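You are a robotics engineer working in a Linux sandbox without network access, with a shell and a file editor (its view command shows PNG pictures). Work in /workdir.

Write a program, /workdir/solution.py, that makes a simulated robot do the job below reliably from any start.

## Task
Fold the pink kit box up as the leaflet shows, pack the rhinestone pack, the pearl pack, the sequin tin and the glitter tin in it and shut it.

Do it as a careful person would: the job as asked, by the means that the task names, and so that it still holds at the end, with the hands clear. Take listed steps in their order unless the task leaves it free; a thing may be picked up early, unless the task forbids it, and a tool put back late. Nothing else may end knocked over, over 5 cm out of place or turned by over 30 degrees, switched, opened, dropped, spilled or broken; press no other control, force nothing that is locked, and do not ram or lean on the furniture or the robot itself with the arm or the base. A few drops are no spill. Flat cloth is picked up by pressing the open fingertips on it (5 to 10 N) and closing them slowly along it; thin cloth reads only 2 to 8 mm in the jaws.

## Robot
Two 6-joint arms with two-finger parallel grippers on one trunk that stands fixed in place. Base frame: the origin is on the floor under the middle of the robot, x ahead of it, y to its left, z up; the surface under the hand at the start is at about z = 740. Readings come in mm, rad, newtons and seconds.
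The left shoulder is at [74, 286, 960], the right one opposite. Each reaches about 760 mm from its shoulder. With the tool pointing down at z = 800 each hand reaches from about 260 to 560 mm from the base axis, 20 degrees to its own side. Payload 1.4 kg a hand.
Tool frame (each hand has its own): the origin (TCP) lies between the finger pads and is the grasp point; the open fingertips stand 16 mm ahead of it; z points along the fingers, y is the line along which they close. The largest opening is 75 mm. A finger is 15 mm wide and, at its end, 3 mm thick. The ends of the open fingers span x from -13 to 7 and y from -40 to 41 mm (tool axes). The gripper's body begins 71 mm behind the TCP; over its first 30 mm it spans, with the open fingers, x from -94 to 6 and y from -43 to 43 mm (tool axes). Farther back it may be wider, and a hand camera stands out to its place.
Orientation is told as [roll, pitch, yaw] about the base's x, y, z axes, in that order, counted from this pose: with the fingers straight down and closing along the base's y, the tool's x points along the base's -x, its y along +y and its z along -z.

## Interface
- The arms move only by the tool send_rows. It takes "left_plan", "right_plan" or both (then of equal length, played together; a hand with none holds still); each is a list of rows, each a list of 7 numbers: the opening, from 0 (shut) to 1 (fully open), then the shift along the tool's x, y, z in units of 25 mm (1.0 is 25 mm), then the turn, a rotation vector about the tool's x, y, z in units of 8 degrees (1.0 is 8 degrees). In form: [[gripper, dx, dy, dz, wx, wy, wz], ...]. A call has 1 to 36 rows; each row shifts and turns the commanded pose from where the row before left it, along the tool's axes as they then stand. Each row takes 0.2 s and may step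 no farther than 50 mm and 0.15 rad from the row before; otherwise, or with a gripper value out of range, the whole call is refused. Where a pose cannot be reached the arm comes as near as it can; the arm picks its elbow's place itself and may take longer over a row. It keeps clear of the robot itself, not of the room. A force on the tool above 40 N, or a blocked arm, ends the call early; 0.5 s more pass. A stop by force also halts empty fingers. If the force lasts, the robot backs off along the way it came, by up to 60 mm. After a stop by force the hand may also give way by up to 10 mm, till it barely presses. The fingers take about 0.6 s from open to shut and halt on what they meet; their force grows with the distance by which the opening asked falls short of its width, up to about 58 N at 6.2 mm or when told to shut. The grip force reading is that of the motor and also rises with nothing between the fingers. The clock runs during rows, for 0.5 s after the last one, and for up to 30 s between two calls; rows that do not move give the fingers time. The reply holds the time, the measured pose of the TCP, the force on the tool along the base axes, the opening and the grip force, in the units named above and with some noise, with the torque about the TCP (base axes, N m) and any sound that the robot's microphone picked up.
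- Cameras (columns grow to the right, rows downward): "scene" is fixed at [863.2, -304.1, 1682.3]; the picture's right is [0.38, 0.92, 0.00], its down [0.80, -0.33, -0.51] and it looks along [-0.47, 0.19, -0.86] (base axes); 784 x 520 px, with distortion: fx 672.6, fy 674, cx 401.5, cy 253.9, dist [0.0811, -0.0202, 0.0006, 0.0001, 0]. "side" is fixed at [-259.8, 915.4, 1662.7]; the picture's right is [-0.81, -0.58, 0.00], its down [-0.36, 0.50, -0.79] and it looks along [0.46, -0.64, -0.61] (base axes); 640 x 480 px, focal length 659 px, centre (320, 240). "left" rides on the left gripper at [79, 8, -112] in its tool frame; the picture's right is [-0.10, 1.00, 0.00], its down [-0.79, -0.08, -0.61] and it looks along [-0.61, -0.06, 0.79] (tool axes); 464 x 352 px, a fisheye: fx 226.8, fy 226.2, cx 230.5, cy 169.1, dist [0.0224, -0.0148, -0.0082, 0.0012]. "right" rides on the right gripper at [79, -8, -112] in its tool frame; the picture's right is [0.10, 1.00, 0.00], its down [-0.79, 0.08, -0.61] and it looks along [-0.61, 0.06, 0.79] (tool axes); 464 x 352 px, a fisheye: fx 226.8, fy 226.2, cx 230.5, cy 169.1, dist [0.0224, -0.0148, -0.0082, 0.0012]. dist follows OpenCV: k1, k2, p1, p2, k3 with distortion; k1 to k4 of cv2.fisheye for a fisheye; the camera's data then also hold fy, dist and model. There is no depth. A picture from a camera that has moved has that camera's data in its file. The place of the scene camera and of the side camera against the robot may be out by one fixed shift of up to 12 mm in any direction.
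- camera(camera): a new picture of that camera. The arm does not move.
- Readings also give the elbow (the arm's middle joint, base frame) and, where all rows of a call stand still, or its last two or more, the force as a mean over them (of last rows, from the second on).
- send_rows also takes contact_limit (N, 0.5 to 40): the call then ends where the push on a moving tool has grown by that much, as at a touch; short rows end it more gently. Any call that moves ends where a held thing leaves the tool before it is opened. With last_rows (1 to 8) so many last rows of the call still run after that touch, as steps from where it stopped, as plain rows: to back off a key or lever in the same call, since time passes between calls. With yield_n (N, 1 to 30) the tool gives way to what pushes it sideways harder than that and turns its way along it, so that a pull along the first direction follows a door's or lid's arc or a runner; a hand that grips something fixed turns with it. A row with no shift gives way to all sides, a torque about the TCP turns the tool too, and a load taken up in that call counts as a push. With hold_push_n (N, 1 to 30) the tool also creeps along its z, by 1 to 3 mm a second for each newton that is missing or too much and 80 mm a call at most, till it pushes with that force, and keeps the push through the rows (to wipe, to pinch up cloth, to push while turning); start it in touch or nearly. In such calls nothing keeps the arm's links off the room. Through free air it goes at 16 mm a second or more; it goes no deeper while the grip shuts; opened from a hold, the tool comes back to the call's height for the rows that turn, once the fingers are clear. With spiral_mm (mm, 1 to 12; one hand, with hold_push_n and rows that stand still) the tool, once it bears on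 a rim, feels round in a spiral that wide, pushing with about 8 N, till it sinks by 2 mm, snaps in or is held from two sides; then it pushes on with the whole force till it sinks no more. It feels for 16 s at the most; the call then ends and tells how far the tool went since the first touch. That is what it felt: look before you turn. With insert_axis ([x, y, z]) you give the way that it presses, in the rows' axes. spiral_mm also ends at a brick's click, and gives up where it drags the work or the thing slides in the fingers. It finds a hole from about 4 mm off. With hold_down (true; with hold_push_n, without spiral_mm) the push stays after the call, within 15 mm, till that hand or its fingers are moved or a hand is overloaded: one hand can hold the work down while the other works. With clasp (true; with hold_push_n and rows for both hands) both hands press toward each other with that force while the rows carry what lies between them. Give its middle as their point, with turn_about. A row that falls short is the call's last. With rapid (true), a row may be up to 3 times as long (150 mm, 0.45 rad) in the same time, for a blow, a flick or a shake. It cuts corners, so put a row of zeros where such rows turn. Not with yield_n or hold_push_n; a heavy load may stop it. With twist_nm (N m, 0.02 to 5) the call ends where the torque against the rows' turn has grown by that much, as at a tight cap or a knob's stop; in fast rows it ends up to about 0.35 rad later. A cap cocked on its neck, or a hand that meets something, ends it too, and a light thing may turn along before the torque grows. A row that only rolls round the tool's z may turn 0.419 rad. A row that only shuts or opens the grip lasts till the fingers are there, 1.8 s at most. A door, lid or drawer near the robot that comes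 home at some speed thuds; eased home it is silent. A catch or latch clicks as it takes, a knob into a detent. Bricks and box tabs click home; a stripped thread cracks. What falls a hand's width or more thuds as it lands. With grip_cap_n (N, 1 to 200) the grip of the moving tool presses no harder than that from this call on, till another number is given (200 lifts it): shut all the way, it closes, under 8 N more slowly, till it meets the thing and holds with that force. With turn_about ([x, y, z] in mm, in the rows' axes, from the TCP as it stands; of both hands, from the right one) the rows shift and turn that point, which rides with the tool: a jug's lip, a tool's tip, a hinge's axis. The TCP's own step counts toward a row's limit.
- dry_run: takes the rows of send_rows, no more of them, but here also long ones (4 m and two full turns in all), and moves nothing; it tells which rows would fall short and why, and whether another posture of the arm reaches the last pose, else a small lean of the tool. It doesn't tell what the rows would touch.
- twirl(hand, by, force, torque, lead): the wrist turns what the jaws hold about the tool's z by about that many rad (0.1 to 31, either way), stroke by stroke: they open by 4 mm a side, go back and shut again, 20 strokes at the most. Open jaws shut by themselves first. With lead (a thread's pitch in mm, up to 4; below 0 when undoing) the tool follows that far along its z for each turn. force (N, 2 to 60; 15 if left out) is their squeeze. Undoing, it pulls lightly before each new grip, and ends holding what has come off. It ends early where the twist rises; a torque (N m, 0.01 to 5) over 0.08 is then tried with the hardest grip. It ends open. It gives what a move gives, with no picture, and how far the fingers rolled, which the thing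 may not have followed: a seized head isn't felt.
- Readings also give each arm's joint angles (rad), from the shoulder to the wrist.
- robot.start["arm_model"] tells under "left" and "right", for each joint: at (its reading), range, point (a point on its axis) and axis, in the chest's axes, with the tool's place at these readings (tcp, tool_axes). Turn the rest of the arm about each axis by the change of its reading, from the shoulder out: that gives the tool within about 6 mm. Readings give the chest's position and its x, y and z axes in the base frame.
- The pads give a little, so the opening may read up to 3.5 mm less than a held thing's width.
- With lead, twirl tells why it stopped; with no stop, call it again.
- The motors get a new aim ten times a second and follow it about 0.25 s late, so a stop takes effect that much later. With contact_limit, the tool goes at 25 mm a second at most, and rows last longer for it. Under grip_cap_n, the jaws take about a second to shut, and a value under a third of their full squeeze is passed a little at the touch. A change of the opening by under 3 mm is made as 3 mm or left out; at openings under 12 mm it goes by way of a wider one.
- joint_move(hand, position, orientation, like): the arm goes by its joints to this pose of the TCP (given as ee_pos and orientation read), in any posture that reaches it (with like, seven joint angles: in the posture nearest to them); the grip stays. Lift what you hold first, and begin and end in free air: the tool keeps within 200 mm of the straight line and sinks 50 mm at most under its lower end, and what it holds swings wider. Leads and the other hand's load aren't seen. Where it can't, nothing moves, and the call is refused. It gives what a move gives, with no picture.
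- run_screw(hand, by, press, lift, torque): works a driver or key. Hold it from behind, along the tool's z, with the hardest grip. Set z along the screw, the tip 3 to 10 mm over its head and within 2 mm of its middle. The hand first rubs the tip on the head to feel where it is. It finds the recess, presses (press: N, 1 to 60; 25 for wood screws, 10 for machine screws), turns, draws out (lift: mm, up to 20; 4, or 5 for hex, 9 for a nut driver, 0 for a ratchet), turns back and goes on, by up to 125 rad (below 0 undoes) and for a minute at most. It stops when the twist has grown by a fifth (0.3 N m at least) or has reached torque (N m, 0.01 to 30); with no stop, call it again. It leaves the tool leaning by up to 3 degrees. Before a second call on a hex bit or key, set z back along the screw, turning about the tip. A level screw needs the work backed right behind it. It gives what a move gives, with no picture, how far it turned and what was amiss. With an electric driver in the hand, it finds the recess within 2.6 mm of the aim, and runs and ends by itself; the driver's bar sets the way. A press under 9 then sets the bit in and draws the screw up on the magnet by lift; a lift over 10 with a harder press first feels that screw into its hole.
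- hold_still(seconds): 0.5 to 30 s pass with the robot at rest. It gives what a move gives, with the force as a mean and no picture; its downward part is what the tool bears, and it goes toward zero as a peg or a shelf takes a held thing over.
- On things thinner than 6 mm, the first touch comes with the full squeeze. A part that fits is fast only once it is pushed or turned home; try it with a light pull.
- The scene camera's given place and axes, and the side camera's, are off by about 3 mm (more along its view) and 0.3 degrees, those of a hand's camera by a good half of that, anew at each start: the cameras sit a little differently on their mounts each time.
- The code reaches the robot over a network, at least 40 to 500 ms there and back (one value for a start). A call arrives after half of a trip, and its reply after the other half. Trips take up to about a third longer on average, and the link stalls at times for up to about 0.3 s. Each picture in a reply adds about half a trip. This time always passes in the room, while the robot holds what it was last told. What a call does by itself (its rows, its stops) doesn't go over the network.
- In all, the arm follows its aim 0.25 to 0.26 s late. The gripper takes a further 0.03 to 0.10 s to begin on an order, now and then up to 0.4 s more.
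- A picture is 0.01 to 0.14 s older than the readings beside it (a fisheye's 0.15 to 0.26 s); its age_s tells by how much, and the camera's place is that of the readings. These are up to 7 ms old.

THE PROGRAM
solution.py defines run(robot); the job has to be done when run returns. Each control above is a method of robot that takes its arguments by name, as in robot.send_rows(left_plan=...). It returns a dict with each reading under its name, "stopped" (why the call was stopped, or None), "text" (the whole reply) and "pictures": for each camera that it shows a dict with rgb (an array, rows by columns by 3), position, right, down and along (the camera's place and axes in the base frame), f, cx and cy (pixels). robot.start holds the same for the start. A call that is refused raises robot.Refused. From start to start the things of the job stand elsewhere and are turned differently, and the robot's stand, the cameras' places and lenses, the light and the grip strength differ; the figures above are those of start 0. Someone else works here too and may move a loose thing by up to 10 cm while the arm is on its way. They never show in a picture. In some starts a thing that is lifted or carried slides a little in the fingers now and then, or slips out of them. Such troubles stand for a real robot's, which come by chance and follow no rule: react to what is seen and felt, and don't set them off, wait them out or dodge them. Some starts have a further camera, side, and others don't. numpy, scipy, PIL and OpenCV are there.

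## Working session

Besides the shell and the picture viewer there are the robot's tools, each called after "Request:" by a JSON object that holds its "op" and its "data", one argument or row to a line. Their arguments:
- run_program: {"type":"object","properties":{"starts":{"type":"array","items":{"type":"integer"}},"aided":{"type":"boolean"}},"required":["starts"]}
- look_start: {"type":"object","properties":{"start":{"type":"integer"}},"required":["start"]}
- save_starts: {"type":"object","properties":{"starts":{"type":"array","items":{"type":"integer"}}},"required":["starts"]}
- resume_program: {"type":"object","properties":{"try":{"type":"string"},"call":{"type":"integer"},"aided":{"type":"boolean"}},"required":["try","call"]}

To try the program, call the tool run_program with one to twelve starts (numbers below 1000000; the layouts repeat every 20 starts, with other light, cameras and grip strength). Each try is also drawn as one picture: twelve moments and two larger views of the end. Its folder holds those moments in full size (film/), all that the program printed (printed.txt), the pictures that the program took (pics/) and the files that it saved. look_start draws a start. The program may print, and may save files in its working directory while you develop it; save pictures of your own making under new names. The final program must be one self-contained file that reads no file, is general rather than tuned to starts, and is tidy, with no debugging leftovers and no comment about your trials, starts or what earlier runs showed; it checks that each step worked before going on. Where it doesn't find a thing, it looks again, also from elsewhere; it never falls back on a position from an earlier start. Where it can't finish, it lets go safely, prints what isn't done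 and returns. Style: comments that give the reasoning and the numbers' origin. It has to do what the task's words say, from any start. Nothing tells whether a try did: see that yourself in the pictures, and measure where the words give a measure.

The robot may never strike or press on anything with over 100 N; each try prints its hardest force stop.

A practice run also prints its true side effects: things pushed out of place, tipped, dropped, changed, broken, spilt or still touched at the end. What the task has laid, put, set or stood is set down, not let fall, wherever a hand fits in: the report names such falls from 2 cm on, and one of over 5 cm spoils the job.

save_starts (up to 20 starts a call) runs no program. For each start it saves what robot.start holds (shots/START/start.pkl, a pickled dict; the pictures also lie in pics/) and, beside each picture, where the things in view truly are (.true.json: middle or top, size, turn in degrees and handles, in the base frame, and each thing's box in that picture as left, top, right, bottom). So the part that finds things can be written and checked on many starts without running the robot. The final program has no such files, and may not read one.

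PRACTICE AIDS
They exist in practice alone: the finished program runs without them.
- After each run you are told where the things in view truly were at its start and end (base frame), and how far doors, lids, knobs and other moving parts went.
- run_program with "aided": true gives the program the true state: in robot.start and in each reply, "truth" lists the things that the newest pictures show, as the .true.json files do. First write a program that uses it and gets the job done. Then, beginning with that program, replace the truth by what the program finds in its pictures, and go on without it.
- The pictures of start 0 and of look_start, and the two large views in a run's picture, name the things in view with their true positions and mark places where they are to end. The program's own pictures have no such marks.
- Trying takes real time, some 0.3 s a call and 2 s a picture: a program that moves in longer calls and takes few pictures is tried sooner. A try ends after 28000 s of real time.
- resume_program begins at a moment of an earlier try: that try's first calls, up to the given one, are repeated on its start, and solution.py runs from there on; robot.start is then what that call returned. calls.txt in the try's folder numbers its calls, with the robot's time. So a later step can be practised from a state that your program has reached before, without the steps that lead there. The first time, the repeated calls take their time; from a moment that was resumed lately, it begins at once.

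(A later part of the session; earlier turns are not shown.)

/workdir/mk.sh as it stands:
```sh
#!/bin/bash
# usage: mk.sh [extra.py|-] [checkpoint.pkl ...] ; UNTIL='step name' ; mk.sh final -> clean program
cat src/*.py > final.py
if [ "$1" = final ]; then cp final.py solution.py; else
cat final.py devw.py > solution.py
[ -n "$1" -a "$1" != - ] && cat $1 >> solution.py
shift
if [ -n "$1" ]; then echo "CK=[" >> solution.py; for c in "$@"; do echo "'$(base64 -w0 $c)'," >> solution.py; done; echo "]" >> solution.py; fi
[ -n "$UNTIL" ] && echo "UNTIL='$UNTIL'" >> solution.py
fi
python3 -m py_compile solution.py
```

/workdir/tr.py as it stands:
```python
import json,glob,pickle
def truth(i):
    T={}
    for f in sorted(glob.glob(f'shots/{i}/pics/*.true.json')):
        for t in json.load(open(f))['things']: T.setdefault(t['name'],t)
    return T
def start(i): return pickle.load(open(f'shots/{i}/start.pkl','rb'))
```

```bash
cd /workdir && wc -l mock3.py && grep -n "click\|heard\|seat" mock3.py mock2.py | cut -c1-200; tail -12 log.txt | cut -c1-160
```

```text
40 mock3.py
mock2.py:38:_seat=Roll.seat
mock2.py:39:def seat(s): _seat(s);s.rig.clicks=2
mock2.py:40:Roll.seat=seat
[507 0s] [[-1.0000e-02 -1.4000e-01  9.9000e-01  2.7021e+02]
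 [ 1.0000e+00 -0.0000e+00  1.0000e-02  2.0092e+02]
 [-0.0000e+00  9.9000e-01  1.4000e-01  7.7675e+02]
 [ 0.0000e+00  0.0000e+00  0.0000e+00  1.0000e+00]]
```

```bash
cd /workdir && timeout 550 python3 mock2.py 18 19 2>&1 | tail -8 | cut -c1-200; ./mk.sh
```

```text
18 [1487s 183p cpu 117] l0 l0 l6 l3 l4 l15 l13 l8 l4 | fold_:l5/1 fold_:l22/12 fold_:l46/22 fold_:r16/6 | raise:r0 | drag(370,106,0) __ini:r7 | l0 l0 l5 l3 | l0 l0 l7 l4 | l0 l16 l17 l5 l8 | drag(341,
```

Request:
{"op": "run_program", "data": {
  "starts": [78,79,98,99,81,82,83,84],
  "aided": true
}}

```text
start 78: the program ran to its end; ended at 2216 s after 933 calls; force stops 0; side effects: none; picture: runs/079_start78/film.png
truly, at the start (base frame, mm): pink kit box middle [393.0, 225.0, 750.0], turned -7.0 degrees; rhinestone pack middle [261.0, -137.0, 758.0], turned 84.0 degrees; pink kit box inside top [393.0, 226.0, 752.0], turned -7.0 degrees; pearl pack middle [508.0, -223.0, 758.0], turned -52.0 degrees; sequin tin middle [293.0, -289.0, 758.0], turned -67.0 degrees; glitter tin middle [487.0, -20.0, 758.0], turned -47.0 degrees; pink kit box left front ear middle [273.0, 125.0, 750.0], turned to -0.0 degrees (shut 90.0, open 0.0); pink kit box front wall middle [380.0, 112.0, 750.0], turned to -0.0 degrees (shut 90.0, open 0.0); pink kit box wall top middle [377.0, 82.0, 750.0], turned to -0.0 degrees (shut 90.0, open 0.0); pink kit box inner wall middle [373.0, 53.0, 750.0], turned to 0.0 degrees (shut 90.0, open 0.0); teal project board middle [381.0, 145.0, 744.0], turned -89.0 degrees; pink kit box left side middle [286.0, 237.0, 750.0], turned to -0.0 degrees (shut 90.0, open 0.0); pink kit box right front ear middle [488.0, 101.0, 750.0], turned to -0.0 degrees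 (shut 90.0, open 0.0); pink kit box right side middle [500.0, 212.0, 750.0], turned to -0.0 degrees (shut 90.0, open 0.0); pink kit box left back ear middle [299.0, 349.0, 750.0], turned to 0.0 degrees (shut 90.0, open 0.0); pink kit box back wall middle [406.0, 337.0, 750.0], turned to -0.0 degrees (shut 90.0, open 0.0)
truly, at the end (base frame, mm): pink kit box middle [397.0, 58.0, 750.0], turned 0.0 degrees; rhinestone pack middle [427.0, 98.0, 761.0], turned -1.0 degrees; pink kit box inside top [397.0, 60.0, 752.0], turned 0.0 degrees; pearl pack middle [423.0, 30.0, 761.0], turned -1.0 degrees; sequin tin middle [360.0, 31.0, 761.0], turned 24.0 degrees; glitter tin middle [366.0, 101.0, 761.0], turned 12.0 degrees; pink kit box left back ear middle [345.0, 142.0, 777.0], turned to 89.7 degrees (shut 90.0, open 0.0); pink kit box back wall middle [398.0, 146.0, 777.0], turned to 87.7 degrees (shut 90.0, open 0.0); teal project board middle [381.0, 145.0, 744.0], turned -89.0 degrees; pink kit box right back ear middle [450.0, 141.0, 777.0], turned to 89.5 degrees (shut 90.0, open 0.0); pink kit box wall top middle [396.0, -25.0, 804.0], turned to 78.4 degrees (shut 90.0, open 0.0); pink kit box left front ear middle [344.0, -25.0, 777.0], turned to 89.6 degrees (shut 90.0, open 0.0); pink t-shirt middle [437.0, 740.0, 762.0], its own corners (two of the hem, then the upper outer ends) [[386.0, 717.0, 743.0], [441.0, 746.0, 742.0], [469.0, 678.0, 741.0], [393.0, 855.0, 741.0]], the middle of its top edge [482.0, 775.0, 742.0], 22% lying open; pink kit box front wall middle [396.0, -29.0, 777.0], turned to 89.6 degrees (shut 90.0, open 0.0); pink kit box inner wall middle [396.0, -22.0, 779.0], turned to 100.6 degrees (shut 90.0, open 0.0); pink kit box left lid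 wing middle [320.0, 63.0, 779.0], turned to 89.6 degrees (shut 90.0, open 0.0)
truly, parts that move: pink kit box left front ear turns from 90 (shut) to 0 (open) degrees: -0 at the start, -12.8 to 158.2 on the way, 89.6 at the end; pink kit box front wall turns from 90 (shut) to 0 (open) degrees: -0 at the start, -0 to 90.7 on the way, 89.6 at the end; pink kit box wall top turns from 90 (shut) to 0 (open) degrees: -0 at the start, -0.3 to 91.4 on the way, 78.4 at the end; pink kit box inner wall turns from 90 (shut) to 0 (open) degrees: 0 at the start, 0 to 107.4 on the way, 100.6 at the end; pink kit box left side turns from 90 (shut) to 0 (open) degrees: -0 at the start, -0 to 140.8 on the way, 89.7 at the end; pink kit box right front ear turns from 90 (shut) to 0 (open) degrees: -0 at the start, -27.2 to 155.4 on the way, 89.6 at the end; pink kit box right side turns from 90 (shut) to 0 (open) degrees: -0 at the start, -0 to 147 on the way, 89.7 at the end; pink kit box left back ear turns from 90 (shut) to 0 (open) degrees: 0 at the start, -12.8 to 161.8 on the way, 89.7 at the end
[930 2202s] ALL DONE

start 79: the program ran to its end; ended at 2085 s after 965 calls; force stops 0; side effects: none; picture: runs/079_start79/film.png
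truly, at the start (base frame, mm): pink kit box middle [422.0, 193.0, 750.0], turned 0.0 degrees; rhinestone pack middle [378.0, -250.0, 757.0], turned -17.0 degrees; pink kit box inside top [422.0, 194.0, 752.0], turned 0.0 degrees; pearl pack middle [481.0, -218.0, 758.0], turned 142.0 degrees; sequin tin middle [400.0, -75.0, 758.0], turned 63.0 degrees; glitter tin middle [290.0, -150.0, 758.0], turned -160.0 degrees; pink kit box left front ear middle [314.0, 80.0, 750.0], turned to -0.0 degrees (shut 90.0, open 0.0); pink kit box left side middle [314.0, 193.0, 750.0], turned to -0.0 degrees (shut 90.0, open 0.0); pink kit box front wall middle [422.0, 79.0, 750.0], turned to -0.0 degrees (shut 90.0, open 0.0); pink kit box wall top middle [422.0, 49.0, 750.0], turned to 0.0 degrees (shut 90.0, open 0.0); teal project board middle [422.0, 194.0, 744.0], turned -90.0 degrees; pink kit box inner wall middle [422.0, 20.0, 750.0], turned to 0.0 degrees (shut 90.0, open 0.0); pink kit box left back ear middle [314.0, 305.0, 750.0], turned to 0.0 degrees (shut 90.0, open 0.0); pink kit box back wall middle [422.0, 306.0, 750.0], turned to -0.0 degrees (shut 90.0, open 0.0); pink kit box right front ear middle [530.0, 80.0, 750.0], turned to -0.0 degrees (shut 90.0, open 0.0); pink kit box right side middle [530.0, 192.0, 750.0], turned to -0.0 degrees (shut 90.0, open 0.0)
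truly, at the end (base frame, mm): pink kit box middle [369.0, 51.0, 750.0], turned 5.0 degrees; rhinestone pack middle [339.0, 19.0, 761.0], turned 4.0 degrees; pink kit box inside top [368.0, 53.0, 752.0], turned 5.0 degrees; pearl pack middle [332.0, 89.0, 761.0], turned -176.0 degrees; sequin tin middle [394.0, 99.0, 761.0], turned 128.0 degrees; glitter tin middle [401.0, 26.0, 761.0], turned 84.0 degrees; teal project board middle [422.0, 194.0, 744.0], turned -90.0 degrees; pink kit box back wall middle [361.0, 138.0, 777.0], turned to 87.8 degrees (shut 90.0, open 0.0); pink kit box left back ear middle [310.0, 130.0, 777.0], turned to 89.9 degrees (shut 90.0, open 0.0); pink kit box right back ear middle [414.0, 138.0, 777.0], turned to 89.5 degrees (shut 90.0, open 0.0); pink kit box wall top middle [375.0, -32.0, 804.0], turned to 80.6 degrees (shut 90.0, open 0.0); pink kit box front wall middle [376.0, -36.0, 777.0], turned to 89.5 degrees (shut 90.0, open 0.0); pink kit box inner wall middle [375.0, -29.0, 778.0], turned to 98.6 degrees (shut 90.0, open 0.0); pink kit box lid middle [368.0, 58.0, 800.0], turned to 94.5 degrees (shut 90.0, open 0.0); pink kit box left lid wing middle [291.0, 49.0, 779.0], turned to 89.4 degrees (shut 90.0, open 0.0); pink kit box left side middle [287.0, 44.0, 777.0], turned to 89.7 degrees (shut 90.0, open 0.0)
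truly, parts that move: pink kit box left front ear turns from 90 (shut) to 0 (open) degrees: -0 at the start, -9.6 to 156.4 on the way, 89.6 at the end; pink kit box left side turns from 90 (shut) to 0 (open) degrees: -0 at the start, -0 to 139.3 on the way, 89.7 at the end; pink kit box front wall turns from 90 (shut) to 0 (open) degrees: -0 at the start, -0.2 to 91 on the way, 89.5 at the end; pink kit box wall top turns from 90 (shut) to 0 (open) degrees: 0 at the start, -0.3 to 90.8 on the way, 80.6 at the end; pink kit box inner wall turns from 90 (shut) to 0 (open) degrees: 0 at the start, 0 to 110.7 on the way, 98.6 at the end; pink kit box left back ear turns from 90 (shut) to 0 (open) degrees: 0 at the start, -9.5 to 158.3 on the way, 89.9 at the end; pink kit box back wall turns from 90 (shut) to 0 (open) degrees: -0 at the start, -2.1 to 90.5 on the way, 87.8 at the end; pink kit box right front ear turns from 90 (shut) to 0 (open) degrees: -0 at the start, -18.4 to 157.9 on the way, 89.6 at the end
[962 2076s] ALL DONE

start 98: the program ran to its end; ended at 2292 s after 986 calls; force stops 1, the hardest at 40 N; side effects: none; picture: runs/079_start98/film.png
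truly, at the start (base frame, mm): pink kit box middle [393.0, 225.0, 750.0], turned -7.0 degrees; rhinestone pack middle [261.0, -137.0, 758.0], turned 84.0 degrees; pink kit box inside top [393.0, 226.0, 752.0], turned -7.0 degrees; pearl pack middle [508.0, -223.0, 758.0], turned -52.0 degrees; sequin tin middle [293.0, -289.0, 758.0], turned -67.0 degrees; glitter tin middle [487.0, -20.0, 758.0], turned -47.0 degrees; pink kit box left front ear middle [273.0, 125.0, 750.0], turned to -0.0 degrees (shut 90.0, open 0.0); pink kit box front wall middle [380.0, 112.0, 750.0], turned to -0.0 degrees (shut 90.0, open 0.0); pink kit box wall top middle [377.0, 82.0, 750.0], turned to -0.0 degrees (shut 90.0, open 0.0); teal project board middle [381.0, 145.0, 744.0], turned -89.0 degrees; pink kit box inner wall middle [373.0, 53.0, 750.0], turned to 0.0 degrees (shut 90.0, open 0.0); pink kit box left side middle [286.0, 237.0, 750.0], turned to -0.0 degrees (shut 90.0, open 0.0); pink kit box right front ear middle [488.0, 101.0, 750.0], turned to -0.0 degrees (shut 90.0, open 0.0); pink kit box right side middle [500.0, 212.0, 750.0], turned to -0.0 degrees (shut 90.0, open 0.0); pink kit box left back ear middle [299.0, 349.0, 750.0], turned to 0.0 degrees (shut 90.0, open 0.0); pink kit box back wall middle [406.0, 337.0, 750.0], turned to -0.0 degrees (shut 90.0, open 0.0)
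truly, at the end (base frame, mm): pink kit box middle [397.0, 63.0, 750.0], turned -1.0 degrees; rhinestone pack middle [366.0, 34.0, 761.0], turned 179.0 degrees; pink kit box inside top [397.0, 65.0, 752.0], turned -1.0 degrees; pearl pack middle [363.0, 101.0, 761.0], turned -2.0 degrees; sequin tin middle [427.0, 28.0, 761.0], turned 113.0 degrees; glitter tin middle [427.0, 102.0, 761.0], turned 13.0 degrees; pink kit box left back ear middle [346.0, 147.0, 777.0], turned to 89.5 degrees (shut 90.0, open 0.0); pink kit box back wall middle [398.0, 150.0, 777.0], turned to 87.7 degrees (shut 90.0, open 0.0); teal project board middle [381.0, 144.0, 744.0], turned -89.0 degrees; pink kit box right back ear middle [450.0, 146.0, 777.0], turned to 89.5 degrees (shut 90.0, open 0.0); pink kit box wall top middle [396.0, -21.0, 804.0], turned to 83.2 degrees (shut 90.0, open 0.0); pink t-shirt middle [437.0, 740.0, 762.0], its own corners (two of the hem, then the upper outer ends) [[386.0, 717.0, 743.0], [441.0, 746.0, 742.0], [469.0, 678.0, 741.0], [393.0, 855.0, 741.0]], the middle of its top edge [482.0, 775.0, 742.0], 22% lying open; pink kit box front wall middle [396.0, -24.0, 777.0], turned to 89.5 degrees (shut 90.0, open 0.0); pink kit box inner wall middle [396.0, -17.0, 778.0], turned to 96.0 degrees (shut 90.0, open 0.0); pink kit box left lid wing middle [320.0, 68.0, 779.0], turned to 89.2 degrees (shut 90.0, open 0.0); pink kit box lid middle [397.0, 70.0, 800.0], turned to 94.6 degrees (shut 90.0, open 0.0)
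truly, parts that move: pink kit box left front ear turns from 90 (shut) to 0 (open) degrees: -0 at the start, -9.7 to 155 on the way, 89.6 at the end; pink kit box front wall turns from 90 (shut) to 0 (open) degrees: -0 at the start, -0 to 90.7 on the way, 89.5 at the end; pink kit box wall top turns from 90 (shut) to 0 (open) degrees: -0 at the start, -0.3 to 93.6 on the way, 83.2 at the end; pink kit box inner wall turns from 90 (shut) to 0 (open) degrees: 0 at the start, 0 to 103.5 on the way, 96 at the end; pink kit box left side turns from 90 (shut) to 0 (open) degrees: -0 at the start, -0 to 139.1 on the way, 89.7 at the end; pink kit box right front ear turns from 90 (shut) to 0 (open) degrees: -0 at the start, -14.1 to 154.2 on the way, 89.6 at the end; pink kit box right side turns from 90 (shut) to 0 (open) degrees: -0 at the start, -0 to 143 on the way, 89.7 at the end; pink kit box left back ear turns from 90 (shut) to 0 (open) degrees: 0 at the start, -9.7 to 158.1 on the way, 89.5 at the end
[983 2280s] ALL DONE

start 99: the program ran to its end; ended at 153 s after 107 calls; force stops 0; side effects: none; picture: runs/079_start99/film.png
truly, at the start (base frame, mm): pink kit box middle [422.0, 193.0, 750.0], turned 0.0 degrees; rhinestone pack middle [378.0, -250.0, 757.0], turned -17.0 degrees; pink kit box inside top [422.0, 194.0, 752.0], turned 0.0 degrees; pearl pack middle [481.0, -218.0, 758.0], turned 142.0 degrees; sequin tin middle [400.0, -75.0, 758.0], turned 63.0 degrees; glitter tin middle [290.0, -150.0, 758.0], turned -160.0 degrees; pink kit box left front ear middle [314.0, 80.0, 750.0], turned to -0.0 degrees (shut 90.0, open 0.0); pink kit box left side middle [314.0, 193.0, 750.0], turned to -0.0 degrees (shut 90.0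, open 0.0); pink kit box front wall middle [422.0, 79.0, 750.0], turned to -0.0 degrees (shut 90.0, open 0.0); pink kit box wall top middle [422.0, 49.0, 750.0], turned to 0.0 degrees (shut 90.0, open 0.0); pink kit box inner wall middle [422.0, 20.0, 750.0], turned to 0.0 degrees (shut 90.0, open 0.0); teal project board middle [422.0, 194.0, 744.0], turned -90.0 degrees; pink kit box left back ear middle [314.0, 305.0, 750.0], turned to 0.0 degrees (shut 90.0, open 0.0); pink kit box right front ear middle [530.0, 80.0, 750.0], turned to -0.0 degrees (shut 90.0, open 0.0); pink kit box back wall middle [422.0, 306.0, 750.0], turned to -0.0 degrees (shut 90.0, open 0.0); pink kit box right side middle [530.0, 192.0, 750.0], turned to -0.0 degrees (shut 90.0, open 0.0)
truly, at the end (base frame, mm): pink kit box middle [422.0, 193.0, 750.0], turned 0.0 degrees; rhinestone pack middle [378.0, -250.0, 757.0], turned -17.0 degrees; pink kit box inside top [422.0, 194.0, 752.0], turned 0.0 degrees; pearl pack middle [481.0, -218.0, 758.0], turned 142.0 degrees; sequin tin middle [400.0, -75.0, 758.0], turned 63.0 degrees; glitter tin middle [290.0, -150.0, 758.0], turned -160.0 degrees; pink kit box left lid wing middle [325.0, 417.0, 750.0], turned to 0.0 degrees (shut 90.0, open 0.0); pink kit box left back ear middle [314.0, 305.0, 750.0], turned to 0.0 degrees (shut 90.0, open 0.0); pink kit box lid middle [422.0, 414.0, 750.0], turned to 0.0 degrees (shut 90.0, open 0.0); pink kit box lid flap middle [422.0, 517.0, 750.0], turned to 0.0 degrees (shut 90.0, open 0.0); pink kit box back wall middle [422.0, 306.0, 750.0], turned to -0.0 degrees (shut 90.0, open 0.0); pink kit box right lid wing middle [520.0, 417.0, 750.0], turned to 0.0 degrees (shut 90.0, open 0.0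); pink kit box left side middle [314.0, 193.0, 750.0], turned to -0.0 degrees (shut 90.0, open 0.0); pink kit box right back ear middle [530.0, 305.0, 750.0], turned to 0.0 degrees (shut 90.0, open 0.0); teal project board middle [422.0, 194.0, 744.0], turned -90.0 degrees; pink kit box right side middle [530.0, 192.0, 750.0], turned to -0.0 degrees (shut 90.0, open 0.0)
truly, parts that move: pink kit box left front ear turns from 90 (shut) to 0 (open) degrees: -0 at the start, -0 to -0 on the way, -0 at the end; pink kit box left side turns from 90 (shut) to 0 (open) degrees: -0 at the start, -0 to -0 on the way, -0 at the end; pink kit box front wall turns from 90 (shut) to 0 (open) degrees: -0 at the start, -0 to -0 on the way, -0 at the end; pink kit box wall top turns from 90 (shut) to 0 (open) degrees: 0 at the start, 0 to 0 on the way, 0 at the end; pink kit box inner wall turns from 90 (shut) to 0 (open) degrees: 0 at the start, 0 to 0 on the way, 0 at the end; pink kit box left back ear turns from 90 (shut) to 0 (open) degrees: 0 at the start, 0 to 0 on the way, 0 at the end; pink kit box right front ear turns from 90 (shut) to 0 (open) degrees: -0 at the start, -0 to -0 on the way, -0 at the end; pink kit box back wall turns from 90 (shut) to 0 (open) degrees: -0 at the start, -0 to -0 on the way, -0 at the end
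[104 146s] GAVE UP the right hand's camera does not see the blank

start 81: the program ran to its end; ended at 2119 s after 981 calls; force stops 2, the hardest at 40 N; side effects: none; picture: runs/079_start81/film.png
truly, at the start (base frame, mm): pink kit box middle [434.0, 218.0, 750.0], turned -1.0 degrees; rhinestone pack middle [310.0, -183.0, 758.0], turned 163.0 degrees; pink kit box inside top [434.0, 220.0, 752.0], turned -1.0 degrees; pearl pack middle [413.0, -173.0, 758.0], turned 26.0 degrees; sequin tin middle [552.0, -69.0, 758.0], turned 44.0 degrees; glitter tin middle [405.0, -14.0, 758.0], turned -172.0 degrees; pink kit box left side middle [326.0, 220.0, 750.0], turned to -0.0 degrees (shut 90.0, open 0.0); teal project board middle [434.0, 220.0, 744.0], turned -91.0 degrees; pink kit box left front ear middle [324.0, 107.0, 750.0], turned to -0.0 degrees (shut 90.0, open 0.0); pink kit box left back ear middle [328.0, 333.0, 750.0], turned to 0.0 degrees (shut 90.0, open 0.0); pink kit box front wall middle [432.0, 105.0, 750.0], turned to -0.0 degrees (shut 90.0, open 0.0); pink kit box back wall middle [436.0, 331.0, 750.0], turned to -0.0 degrees (shut 90.0, open 0.0); pink kit box wall top middle [432.0, 75.0, 750.0], turned to -0.0 degrees (shut 90.0, open 0.0); pink kit box right side middle [542.0, 216.0, 750.0], turned to -0.0 degrees (shut 90.0, open 0.0); pink kit box inner wall middle [431.0, 45.0, 750.0], turned to -0.0 degrees (shut 90.0, open 0.0); pink kit box right front ear middle [540.0, 103.0, 750.0], turned to -0.0 degrees (shut 90.0, open 0.0)
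truly, at the end (base frame, mm): pink kit box middle [406.0, 61.0, 750.0], turned -1.0 degrees; rhinestone pack middle [371.0, 34.0, 761.0], turned 179.0 degrees; pink kit box inside top [406.0, 63.0, 752.0], turned -1.0 degrees; pearl pack middle [371.0, 100.0, 761.0], turned 179.0 degrees; sequin tin middle [435.0, 99.0, 761.0], turned 164.0 degrees; glitter tin middle [434.0, 33.0, 761.0], turned -83.0 degrees; teal project board middle [434.0, 219.0, 744.0], turned -91.0 degrees; pink kit box left back ear middle [354.0, 145.0, 777.0], turned to 89.8 degrees (shut 90.0, open 0.0); pink kit box back wall middle [407.0, 149.0, 777.0], turned to 87.8 degrees (shut 90.0, open 0.0); pink kit box right back ear middle [459.0, 144.0, 777.0], turned to 89.6 degrees (shut 90.0, open 0.0); pink kit box wall top middle [404.0, -22.0, 804.0], turned to 79.7 degrees (shut 90.0, open 0.0); pink kit box left front ear middle [352.0, -21.0, 777.0], turned to 89.6 degrees (shut 90.0, open 0.0); pink kit box left lid wing middle [328.0, 67.0, 779.0], turned to 88.2 degrees (shut 90.0, open 0.0); pink kit box front wall middle [404.0, -25.0, 777.0], turned to 89.6 degrees (shut 90.0, open 0.0); pink kit box lid middle [406.0, 68.0, 800.0], turned to 94.6 degrees (shut 90.0, open 0.0); pink kit box left side middle [324.0, 62.0, 777.0], turned to 89.7 degrees (shut 90.0, open 0.0)
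truly, parts that move: pink kit box left side turns from 90 (shut) to 0 (open) degrees: -0 at the start, -0 to 137.1 on the way, 89.7 at the end; pink kit box left front ear turns from 90 (shut) to 0 (open) degrees: -0 at the start, -5.1 to 155.5 on the way, 89.6 at the end; pink kit box left back ear turns from 90 (shut) to 0 (open) degrees: 0 at the start, -5.1 to 164.1 on the way, 89.8 at the end; pink kit box front wall turns from 90 (shut) to 0 (open) degrees: -0 at the start, -0.1 to 91 on the way, 89.6 at the end; pink kit box back wall turns from 90 (shut) to 0 (open) degrees: -0 at the start, -1.8 to 90.5 on the way, 87.8 at the end; pink kit box wall top turns from 90 (shut) to 0 (open) degrees: -0 at the start, -0.5 to 91.1 on the way, 79.7 at the end; pink kit box right side turns from 90 (shut) to 0 (open) degrees: -0 at the start, -0 to 144.7 on the way, 89.7 at the end; pink kit box inner wall turns from 90 (shut) to 0 (open) degrees: -0 at the start, -0 to 108.7 on the way, 99.4 at the end
[978 2111s] ALL DONE

start 82: the program ran to its end; ended at 2341 s after 992 calls; force stops 1, the hardest at 40 N; side effects: none; picture: runs/079_start82/film.png
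truly, at the start (base frame, mm): pink kit box middle [435.0, 95.0, 750.0], turned 1.0 degrees; rhinestone pack middle [433.0, -180.0, 758.0], turned 103.0 degrees; pink kit box inside top [435.0, 97.0, 752.0], turned 1.0 degrees; pearl pack middle [596.0, -248.0, 758.0], turned 6.0 degrees; sequin tin middle [570.0, -108.0, 758.0], turned 125.0 degrees; glitter tin middle [520.0, -332.0, 758.0], turned 0.0 degrees; pink kit box left side middle [327.0, 94.0, 750.0], turned to -0.0 degrees (shut 90.0, open 0.0); pink kit box left back ear middle [326.0, 207.0, 750.0], turned to 0.0 degrees (shut 90.0, open 0.0); pink kit box left front ear middle [328.0, -19.0, 750.0], turned to -0.0 degrees (shut 90.0, open 0.0); teal project board middle [435.0, 97.0, 744.0], turned -89.0 degrees; pink kit box back wall middle [434.0, 208.0, 750.0], turned to -0.0 degrees (shut 90.0, open 0.0); pink kit box inner wall middle [437.0, -77.0, 750.0], turned to -0.0 degrees (shut 90.0, open 0.0); pink kit box front wall middle [436.0, -18.0, 750.0], turned to -0.0 degrees (shut 90.0, open 0.0); pink kit box wall top middle [437.0, -48.0, 750.0], turned to -0.0 degrees (shut 90.0, open 0.0); pink kit box left lid wing middle [335.0, 319.0, 750.0], turned to 0.0 degrees (shut 90.0, open 0.0); pink kit box right side middle [543.0, 96.0, 750.0], turned to -0.0 degrees (shut 90.0, open 0.0)
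truly, at the end (base frame, mm): pink kit box middle [375.0, 49.0, 750.0], turned 1.0 degrees; pink kit box inside top [375.0, 50.0, 752.0], turned 1.0 degrees; pink kit box left back ear middle [321.0, 131.0, 777.0], turned to 89.8 degrees (shut 90.0, open 0.0); pink kit box back wall middle [373.0, 136.0, 777.0], turned to 87.8 degrees (shut 90.0, open 0.0); pink kit box wall top middle [377.0, -35.0, 804.0], turned to 80.3 degrees (shut 90.0, open 0.0); pink t-shirt middle [487.0, 690.0, 762.0], its own corners (two of the hem, then the upper outer ends) [[436.0, 667.0, 743.0], [491.0, 696.0, 742.0], [519.0, 628.0, 741.0], [443.0, 805.0, 741.0]], the middle of its top edge [532.0, 725.0, 742.0], 22% lying open; pink kit box right back ear middle [426.0, 133.0, 777.0], turned to 89.6 degrees (shut 90.0, open 0.0); pink kit box front wall middle [377.0, -38.0, 777.0], turned to 89.6 degrees (shut 90.0, open 0.0); pink kit box inner wall middle [377.0, -31.0, 778.0], turned to 98.8 degrees (shut 90.0, open 0.0); pink kit box lid flap middle [377.0, -26.0, 775.0], turned to 85.2 degrees (shut 90.0, open 0.0); pink kit box lid middle [375.0, 56.0, 800.0], turned to 94.6 degrees (shut 90.0, open 0.0); teal project board middle [435.0, 96.0, 744.0], turned -89.0 degrees; pink kit box left lid wing middle [298.0, 51.0, 779.0], turned to 89.6 degrees (shut 90.0, open 0.0); pink kit box left side middle [294.0, 47.0, 777.0], turned to 89.7 degrees (shut 90.0, open 0.0); pink kit box right lid wing middle [452.0, 55.0, 779.0], turned to 89.9 degrees (shut 90.0, open 0.0); pink kit box right side middle [457.0, 50.0, 777.0], turned to 89.7 degrees (shut 90.0, open 0.0)
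truly, parts that move: pink kit box left side turns from 90 (shut) to 0 (open) degrees: -0 at the start, -0 to 137.6 on the way, 89.7 at the end; pink kit box left back ear turns from 90 (shut) to 0 (open) degrees: 0 at the start, -6.1 to 162.2 on the way, 89.8 at the end; pink kit box left front ear turns from 90 (shut) to 0 (open) degrees: -0 at the start, -6.2 to 159.8 on the way, 89.6 at the end; pink kit box back wall turns from 90 (shut) to 0 (open) degrees: -0 at the start, -5.3 to 90.5 on the way, 87.8 at the end; pink kit box inner wall turns from 90 (shut) to 0 (open) degrees: -0 at the start, -0 to 108.5 on the way, 98.8 at the end; pink kit box front wall turns from 90 (shut) to 0 (open) degrees: -0 at the start, -0 to 90.9 on the way, 89.6 at the end; pink kit box wall top turns from 90 (shut) to 0 (open) degrees: -0 at the start, -0.4 to 90.7 on the way, 80.3 at the end; pink kit box left lid wing turns from 90 (shut) to 0 (open) degrees: 0 at the start, 0 to 151.8 on the way, 89.6 at the end
[989 2329s] ALL DONE

start 83: the program ran to its end; ended at 2016 s after 938 calls; force stops 1, the hardest at 40 N; side effects: none; picture: runs/079_start83/film.png
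truly, at the start (base frame, mm): pink kit box middle [329.0, 206.0, 750.0], turned 1.0 degrees; rhinestone pack middle [293.0, -128.0, 758.0], turned 169.0 degrees; pink kit box inside top [329.0, 208.0, 752.0], turned 1.0 degrees; pearl pack middle [479.0, -104.0, 758.0], turned -178.0 degrees; sequin tin middle [368.0, -45.0, 758.0], turned -78.0 degrees; glitter tin middle [402.0, -238.0, 756.0], turned 10.0 degrees; teal project board middle [329.0, 208.0, 744.0], turned -89.0 degrees; pink kit box right side middle [437.0, 208.0, 750.0], turned to -0.0 degrees (shut 90.0, open 0.0); pink kit box front wall middle [330.0, 93.0, 750.0], turned to -0.0 degrees (shut 90.0, open 0.0); pink kit box back wall middle [327.0, 320.0, 750.0], turned to -0.0 degrees (shut 90.0, open 0.0); pink kit box left side middle [221.0, 205.0, 750.0], turned to -0.0 degrees (shut 90.0, open 0.0); pink kit box wall top middle [330.0, 63.0, 750.0], turned to 0.0 degrees (shut 90.0, open 0.0); pink kit box right front ear middle [438.0, 95.0, 750.0], turned to -0.0 degrees (shut 90.0, open 0.0); pink kit box inner wall middle [331.0, 34.0, 750.0], turned to 0.0 degrees (shut 90.0, open 0.0); pink kit box right back ear middle [435.0, 320.0, 750.0], turned to 0.0 degrees (shut 90.0, open 0.0); pink kit box left front ear middle [222.0, 92.0, 750.0], turned to -0.0 degrees (shut 90.0, open 0.0)
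truly, at the end (base frame, mm): pink kit box middle [386.0, 77.0, 750.0], turned 11.0 degrees; rhinestone pack middle [362.0, 41.0, 761.0], turned -169.0 degrees; pink kit box inside top [386.0, 79.0, 752.0], turned 11.0 degrees; pearl pack middle [345.0, 109.0, 761.0], turned -169.0 degrees; sequin tin middle [411.0, 123.0, 761.0], turned -68.0 degrees; teal project board middle [328.0, 208.0, 744.0], turned -89.0 degrees; pink kit box back wall middle [370.0, 163.0, 777.0], turned to 87.7 degrees (shut 90.0, open 0.0); pink kit box left back ear middle [319.0, 149.0, 777.0], turned to 89.5 degrees (shut 90.0, open 0.0); pink kit box right back ear middle [422.0, 169.0, 777.0], turned to 89.5 degrees (shut 90.0, open 0.0); pink kit box lid middle [385.0, 84.0, 800.0], turned to 94.6 degrees (shut 90.0, open 0.0); pink kit box left lid wing middle [309.0, 67.0, 779.0], turned to 88.1 degrees (shut 90.0, open 0.0); pink kit box left side middle [306.0, 62.0, 777.0], turned to 89.7 degrees (shut 90.0, open 0.0); pink kit box right lid wing middle [462.0, 96.0, 779.0], turned to 89.0 degrees (shut 90.0, open 0.0); pink kit box wall top middle [402.0, -5.0, 804.0], turned to 81.7 degrees (shut 90.0, open 0.0); pink kit box right side middle [467.0, 92.0, 777.0], turned to 89.7 degrees (shut 90.0, open 0.0); pink t-shirt middle [387.0, 790.0, 762.0], its own corners (two of the hem, then the upper outer ends) [[336.0, 767.0, 743.0], [391.0, 796.0, 742.0], [419.0, 728.0, 741.0], [343.0, 905.0, 741.0]], the middle of its top edge [432.0, 825.0, 742.0], 22% lying open
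truly, parts that move: pink kit box right side turns from 90 (shut) to 0 (open) degrees: -0 at the start, -0 to 142.4 on the way, 89.7 at the end; pink kit box front wall turns from 90 (shut) to 0 (open) degrees: -0 at the start, -0.1 to 90.7 on the way, 89.5 at the end; pink kit box back wall turns from 90 (shut) to 0 (open) degrees: -0 at the start, -7.3 to 90.6 on the way, 87.7 at the end; pink kit box left side turns from 90 (shut) to 0 (open) degrees: -0 at the start, -0 to 140.4 on the way, 89.7 at the end; pink kit box wall top turns from 90 (shut) to 0 (open) degrees: 0 at the start, -0.4 to 94.4 on the way, 81.7 at the end; pink kit box right front ear turns from 90 (shut) to 0 (open) degrees: -0 at the start, -12.8 to 152 on the way, 89.6 at the end; pink kit box inner wall turns from 90 (shut) to 0 (open) degrees: 0 at the start, 0 to 109.9 on the way, 97.5 at the end; pink kit box right back ear turns from 90 (shut) to 0 (open) degrees: 0 at the start, -13 to 159.7 on the way, 89.5 at the end
[935 2001s] ALL DONE

start 84: the program ran to its end; ended at 1329 s after 523 calls; force stops 2, the hardest at 44 N; side effects: none; picture: runs/079_start84/film.png
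truly, at the start (base frame, mm): pink kit box middle [312.0, 225.0, 750.0], turned 45.0 degrees; rhinestone pack middle [590.0, 157.0, 758.0], turned -46.0 degrees; pink kit box inside top [311.0, 226.0, 752.0], turned 45.0 degrees; pearl pack middle [670.0, 80.0, 758.0], turned -162.0 degrees; sequin tin middle [559.0, -159.0, 756.0], turned 76.0 degrees; glitter tin middle [682.0, -35.0, 756.0], turned -134.0 degrees; teal project board middle [311.0, 226.0, 744.0], turned -45.0 degrees; pink kit box right side middle [389.0, 302.0, 750.0], turned to -0.0 degrees (shut 90.0, open 0.0); pink kit box back wall middle [232.0, 305.0, 750.0], turned to -0.0 degrees (shut 90.0, open 0.0); pink kit box left side middle [236.0, 149.0, 750.0], turned to -0.0 degrees (shut 90.0, open 0.0); pink kit box front wall middle [392.0, 145.0, 750.0], turned to -0.0 degrees (shut 90.0, open 0.0); pink kit box right back ear middle [309.0, 381.0, 750.0], turned to 0.0 degrees (shut 90.0, open 0.0); pink kit box right front ear middle [468.0, 222.0, 750.0], turned to -0.0 degrees (shut 90.0, open 0.0); pink kit box wall top middle [414.0, 124.0, 750.0], turned to -0.0 degrees (shut 90.0, open 0.0); pink kit box left back ear middle [156.0, 228.0, 750.0], turned to 0.0 degrees (shut 90.0, open 0.0); pink kit box left front ear middle [316.0, 69.0, 750.0], turned to -0.0 degrees (shut 90.0, open 0.0)
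truly, at the end (base frame, mm): pink kit box middle [395.0, 75.0, 751.0], turned 30.0 degrees; rhinestone pack middle [590.0, 157.0, 758.0], turned -46.0 degrees; pink kit box inside top [394.0, 77.0, 752.0], turned 30.0 degrees; pearl pack middle [670.0, 80.0, 758.0], turned -162.0 degrees; sequin tin middle [560.0, -160.0, 756.0], turned 76.0 degrees; glitter tin middle [684.0, -36.0, 756.0], turned -134.0 degrees; pink kit box lid flap middle [234.0, 357.0, 751.0], turned to 0.5 degrees (shut 90.0, open 0.0); pink kit box right lid wing middle [368.0, 319.0, 751.0], turned to 0.2 degrees (shut 90.0, open 0.0); pink kit box lid middle [285.0, 267.0, 750.0], turned to 0.0 degrees (shut 90.0, open 0.0); teal project board middle [311.0, 226.0, 744.0], turned -45.0 degrees; pink kit box left lid wing middle [199.0, 222.0, 751.0], turned to 0.1 degrees (shut 90.0, open 0.0); pink kit box right back ear middle [403.0, 175.0, 781.0], turned to 91.7 degrees (shut 90.0, open 0.0); pink kit box back wall middle [339.0, 174.0, 750.0], turned to 0.0 degrees (shut 90.0, open 0.0); kit box leaflet middle [606.0, 459.0, 873.0], turned -56.0 degrees; pink kit box left back ear middle [303.0, 121.0, 782.0], turned to 85.9 degrees (shut 90.0, open 0.0); pink kit box left front ear middle [385.0, -24.0, 782.0], turned to 93.8 degrees (shut 90.0, open 0.0)
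truly, parts that move: pink kit box right side turns from 90 (shut) to 0 (open) degrees: -0 at the start, -0 to 147.2 on the way, 81 at the end; pink kit box back wall turns from 90 (shut) to 0 (open) degrees: -0 at the start, -4.7 to 1 on the way, 0 at the end; pink kit box left side turns from 90 (shut) to 0 (open) degrees: -0 at the start, -0 to 142.5 on the way, 80.2 at the end; pink kit box front wall turns from 90 (shut) to 0 (open) degrees: -0 at the start, -0.1 to 1.1 on the way, -0 at the end; pink kit box right back ear turns from 90 (shut) to 0 (open) degrees: 0 at the start, -26 to 155.1 on the way, 91.7 at the end; pink kit box right front ear turns from 90 (shut) to 0 (open) degrees: -0 at the start, -25.6 to 166.4 on the way, 98 at the end; pink kit box wall top turns from 90 (shut) to 0 (open) degrees: -0 at the start, -0.4 to 0.1 on the way, -0.4 at the end; pink kit box left back ear turns from 90 (shut) to 0 (open) degrees: 0 at the start, -13.4 to 147.5 on the way, 85.9 at the end
[519 1321s] GAVE UP the right front ear does not stay in
```

```bash
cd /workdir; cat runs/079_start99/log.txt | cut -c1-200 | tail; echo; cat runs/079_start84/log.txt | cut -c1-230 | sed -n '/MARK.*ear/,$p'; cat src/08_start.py
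```

```text
[4 10s] find sequi find_b NO
[104 146s] GAVE UP the right hand's camera does not see the blank
[107 152s] MARK end true: 

[342 616s] MARK the ears true: ls84 lbe5 rs88
[345 646s] L38 bring (323,223,46) e(0,0,-1) (rbe 0/-10)
[345 646s] drag to (412,62,19)
[354 689s] L39 drag (412,57,20) e(-0,0,0) (rbe 0/-10)
[354 689s]  plan fold_ear: r 29 6 22
[359 714s] LAG [-1. -3. -6.] [-4. 17. 14.] fold_ear<fold_ears<run
[368 741s] L40 fold_ea (431,54,26) e(-1,-1,0) ls=76/75 lbe=87/86 (rbe 0/-10)
[368 741s]  plan fold_ear: l 4 0 22
[374 770s] STOP stopped in row 10 (left hand): the force on the tool passed its limit at 44 N (the readings are from after the stop); the commanded pose is now the measured one @ fold_ear<fold_ears<run<<module>
[376 772s] letting go: stopped in row 10 (left hand): the force on the tool passed its limit at 44 N (the readings are from after the stop); the commanded pose is now the measured one
[384 786s] L41 fold_ea (430,55,26) e(-2,-0,-0) rs=86/88 rbe=0/1 (rfe 0/-10)
[384 786s]  plan fold_ear: l 4 0 22
[399 841s] L42 fold_ea (429,54,26) e(-1,1,0) rs=79/80 rbe=92/92 (rfe 0/-10)
[399 841s]  plan fold_ear: r 4 0 22
[414 904s] L43 fold_ea (429,54,26) e(-2,-0,0) ls=81/80 lfe=96/94 (rfe 0/-10)
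[414 904s]  plan fold_ear: l 32 13 11
[428 960s] L44 fold_ea (429,55,26) e(-1,-0,0) rs=69/70 rfe=0/-11
[431 977s] L45 bring (429,54,26) e(-2,-0,0)
[431 977s] drag to (402,73,29)
[440 1004s] L46 drag (402,69,30) e(-1,1,-0)
[440 1004s]  plan fold_ear: l 33 10 11
[455 1056s] L47 fold_ea (402,69,30) e(-0,-1,-0) rs=76/78 rfe=0/-11
[455 1056s]  plan fold_ear: l 27 10 11
[469 1113s] L48 fold_ea (402,69,30) e(-1,-0,-0) rs=81/82 rfe=0/-12
[469 1113s]  plan fold_ear: l 24 8 11
[483 1168s] L49 fold_ea (402,69,30) e(-1,0,-0) rs=80/82 rfe=0/-11
[483 1168s]  plan fold_ear: l 28 8 11
[497 1224s] L50 fold_ea (403,69,30) e(-1,0,-0) rs=84/86 rfe=0/-10
[497 1224s]  plan fold_ear: l 22 7 11
[511 1277s] L51 fold_ea (403,69,30) e(-1,0,-0) rs=86/88 rfe=0/-8
[511 1277s]  plan fold_ear: l 24 7 11
[519 1321s] GAVE UP the right front ear does not stay in
[523 1328s] MARK end true: ls80 lfe94 lbe86 rs81 rfe98 rbe92
# ---------------------------------------------------------------- getting ready

def find_blank(rig):
    """Finds the blank and the board. The fixed cameras' poses are fitted to the blank, which thus sets the frame."""
    views = [rig.prepare(camera, rig.robot.start["pictures"][camera]) for camera in rig.eyes]
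    rig.box = search_box(views, Box(shift([400, 100, LEVEL])), 300, 90)
    rig.board = search_board(views, rig.box)
    for tried in tries(3, "the blank is not seen"):
        for arm in rig.arms:  # out of the cameras' way, and elsewhere each time
            rig.travel(arm, pose(lean(180), [300 - 30 * tried, arm.side * (400 + 50 * tried) + 30, 930 + 30 * tried]))
        views = rig.fixed_views()
        rig.box, share = fit_box(search_box(views, Box(shift([400, 100, LEVEL])), 300, 90), views, [], 30, (12, 6, 3, 2))
        if share > 0.55:
            rig.eyes = {camera: view.T for camera, view in zip(rig.eyes, views)}
            rig.board = search_board(views, rig.box)
            for thing in rig.things:
                thing.find(views, rig.board, rig.box)
            return


def shoot(rig, arm):
    """Adds what a picture of the flat blank tells about this arm's errors."""
    view = rig.view(arm.hand)
    expected, view.doubt = view.given, (20, 0.06)
    for search_first in (False, True):
        view.T = expected
        view.given = rig.box.T @ inv(search_box([view], rig.box, 70, 15).T) @ expected if search_first else expected
        _, share = fit_box(rig.box, [view], [], 0.01, (30, 20, 12, 6, 3, 2, 2))
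        if share > 0.7 and len(view.edges(rig.box)["at"]) > 80:
            arm.shots.append((arm.motors, arm.way, view.T @ inv(arm.mount), pose_weight(view, rig.box, arm.mount)))
            return arm.calibrate()


def calibrate(rig, arm):
    """Shows the hand's camera the blank from postures like those of the work; high up while the errors are unknown."""
    other, draw = rig.other(arm), np.random.default_rng(0).uniform
    rig.park(other)
    for _ in tries(20, f"the {arm.hand} hand's camera does not see the blank"):
        if len(arm.shots) >= 11:
            return
        with rig.recovering():
            for _ in tries(500, "no posture to look from"):
                u, v = draw(-130, 130), draw(-170, 250 if arm.side > 0 else 100)
                p = app(rig.box.T, [u, v, 150 if len(arm.shots) < 3 else draw(55, 110)])  # high while the errors are unknown
                azimuth = heading(p - arm.foot)
                G = pose(lean(azimuth + 180 + draw(-80, 80), azimuth + draw(-70, 70), draw(0, 45)), p)
                q, spare = arm.ik(G)
                if spare > 0.2 and min(rig.room(arm, q, arm.balls(q, 75)), rig.mutual(arm, q, 75, other.q, 75)) > 40:
                    break
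            rig.travel(arm, G, floor=800)
            # The fixed cameras tell whether the blank has stayed. If so, their noise is not taken over.
            before = rig.box
            rig.look()
            distance, angle = gap(before.T, rig.box.T)
            if distance < 3 and angle < 0.015:
                rig.box = before
            shoot(rig, arm)


def find_thing(rig, thing):
    """Looks for it with the fixed cameras, then from above the box and from along the board."""
    rig.park(*rig.arms)
    if thing.find(rig.look(), rig.board, rig.box):
        return
    for point in [app(rig.board, [0, v, 0]) for v in (-240, -420)] + [rig.box.T[:3, 3], app(rig.board, [0, 250, 0])]:
        with rig.recovering():
            if thing.find([rig.peer(point, 300 * Z)] + rig.fixed_views(), rig.board, rig.box):
                return
    raise Failed(f"the {thing.name} is not seen")


def get_ready(rig):
    find_blank(rig)
    for arm in (rig.right, rig.left):
        calibrate(rig, arm)
    for thing in rig.things:
        if thing.T is None:
            find_thing(rig, thing)
```

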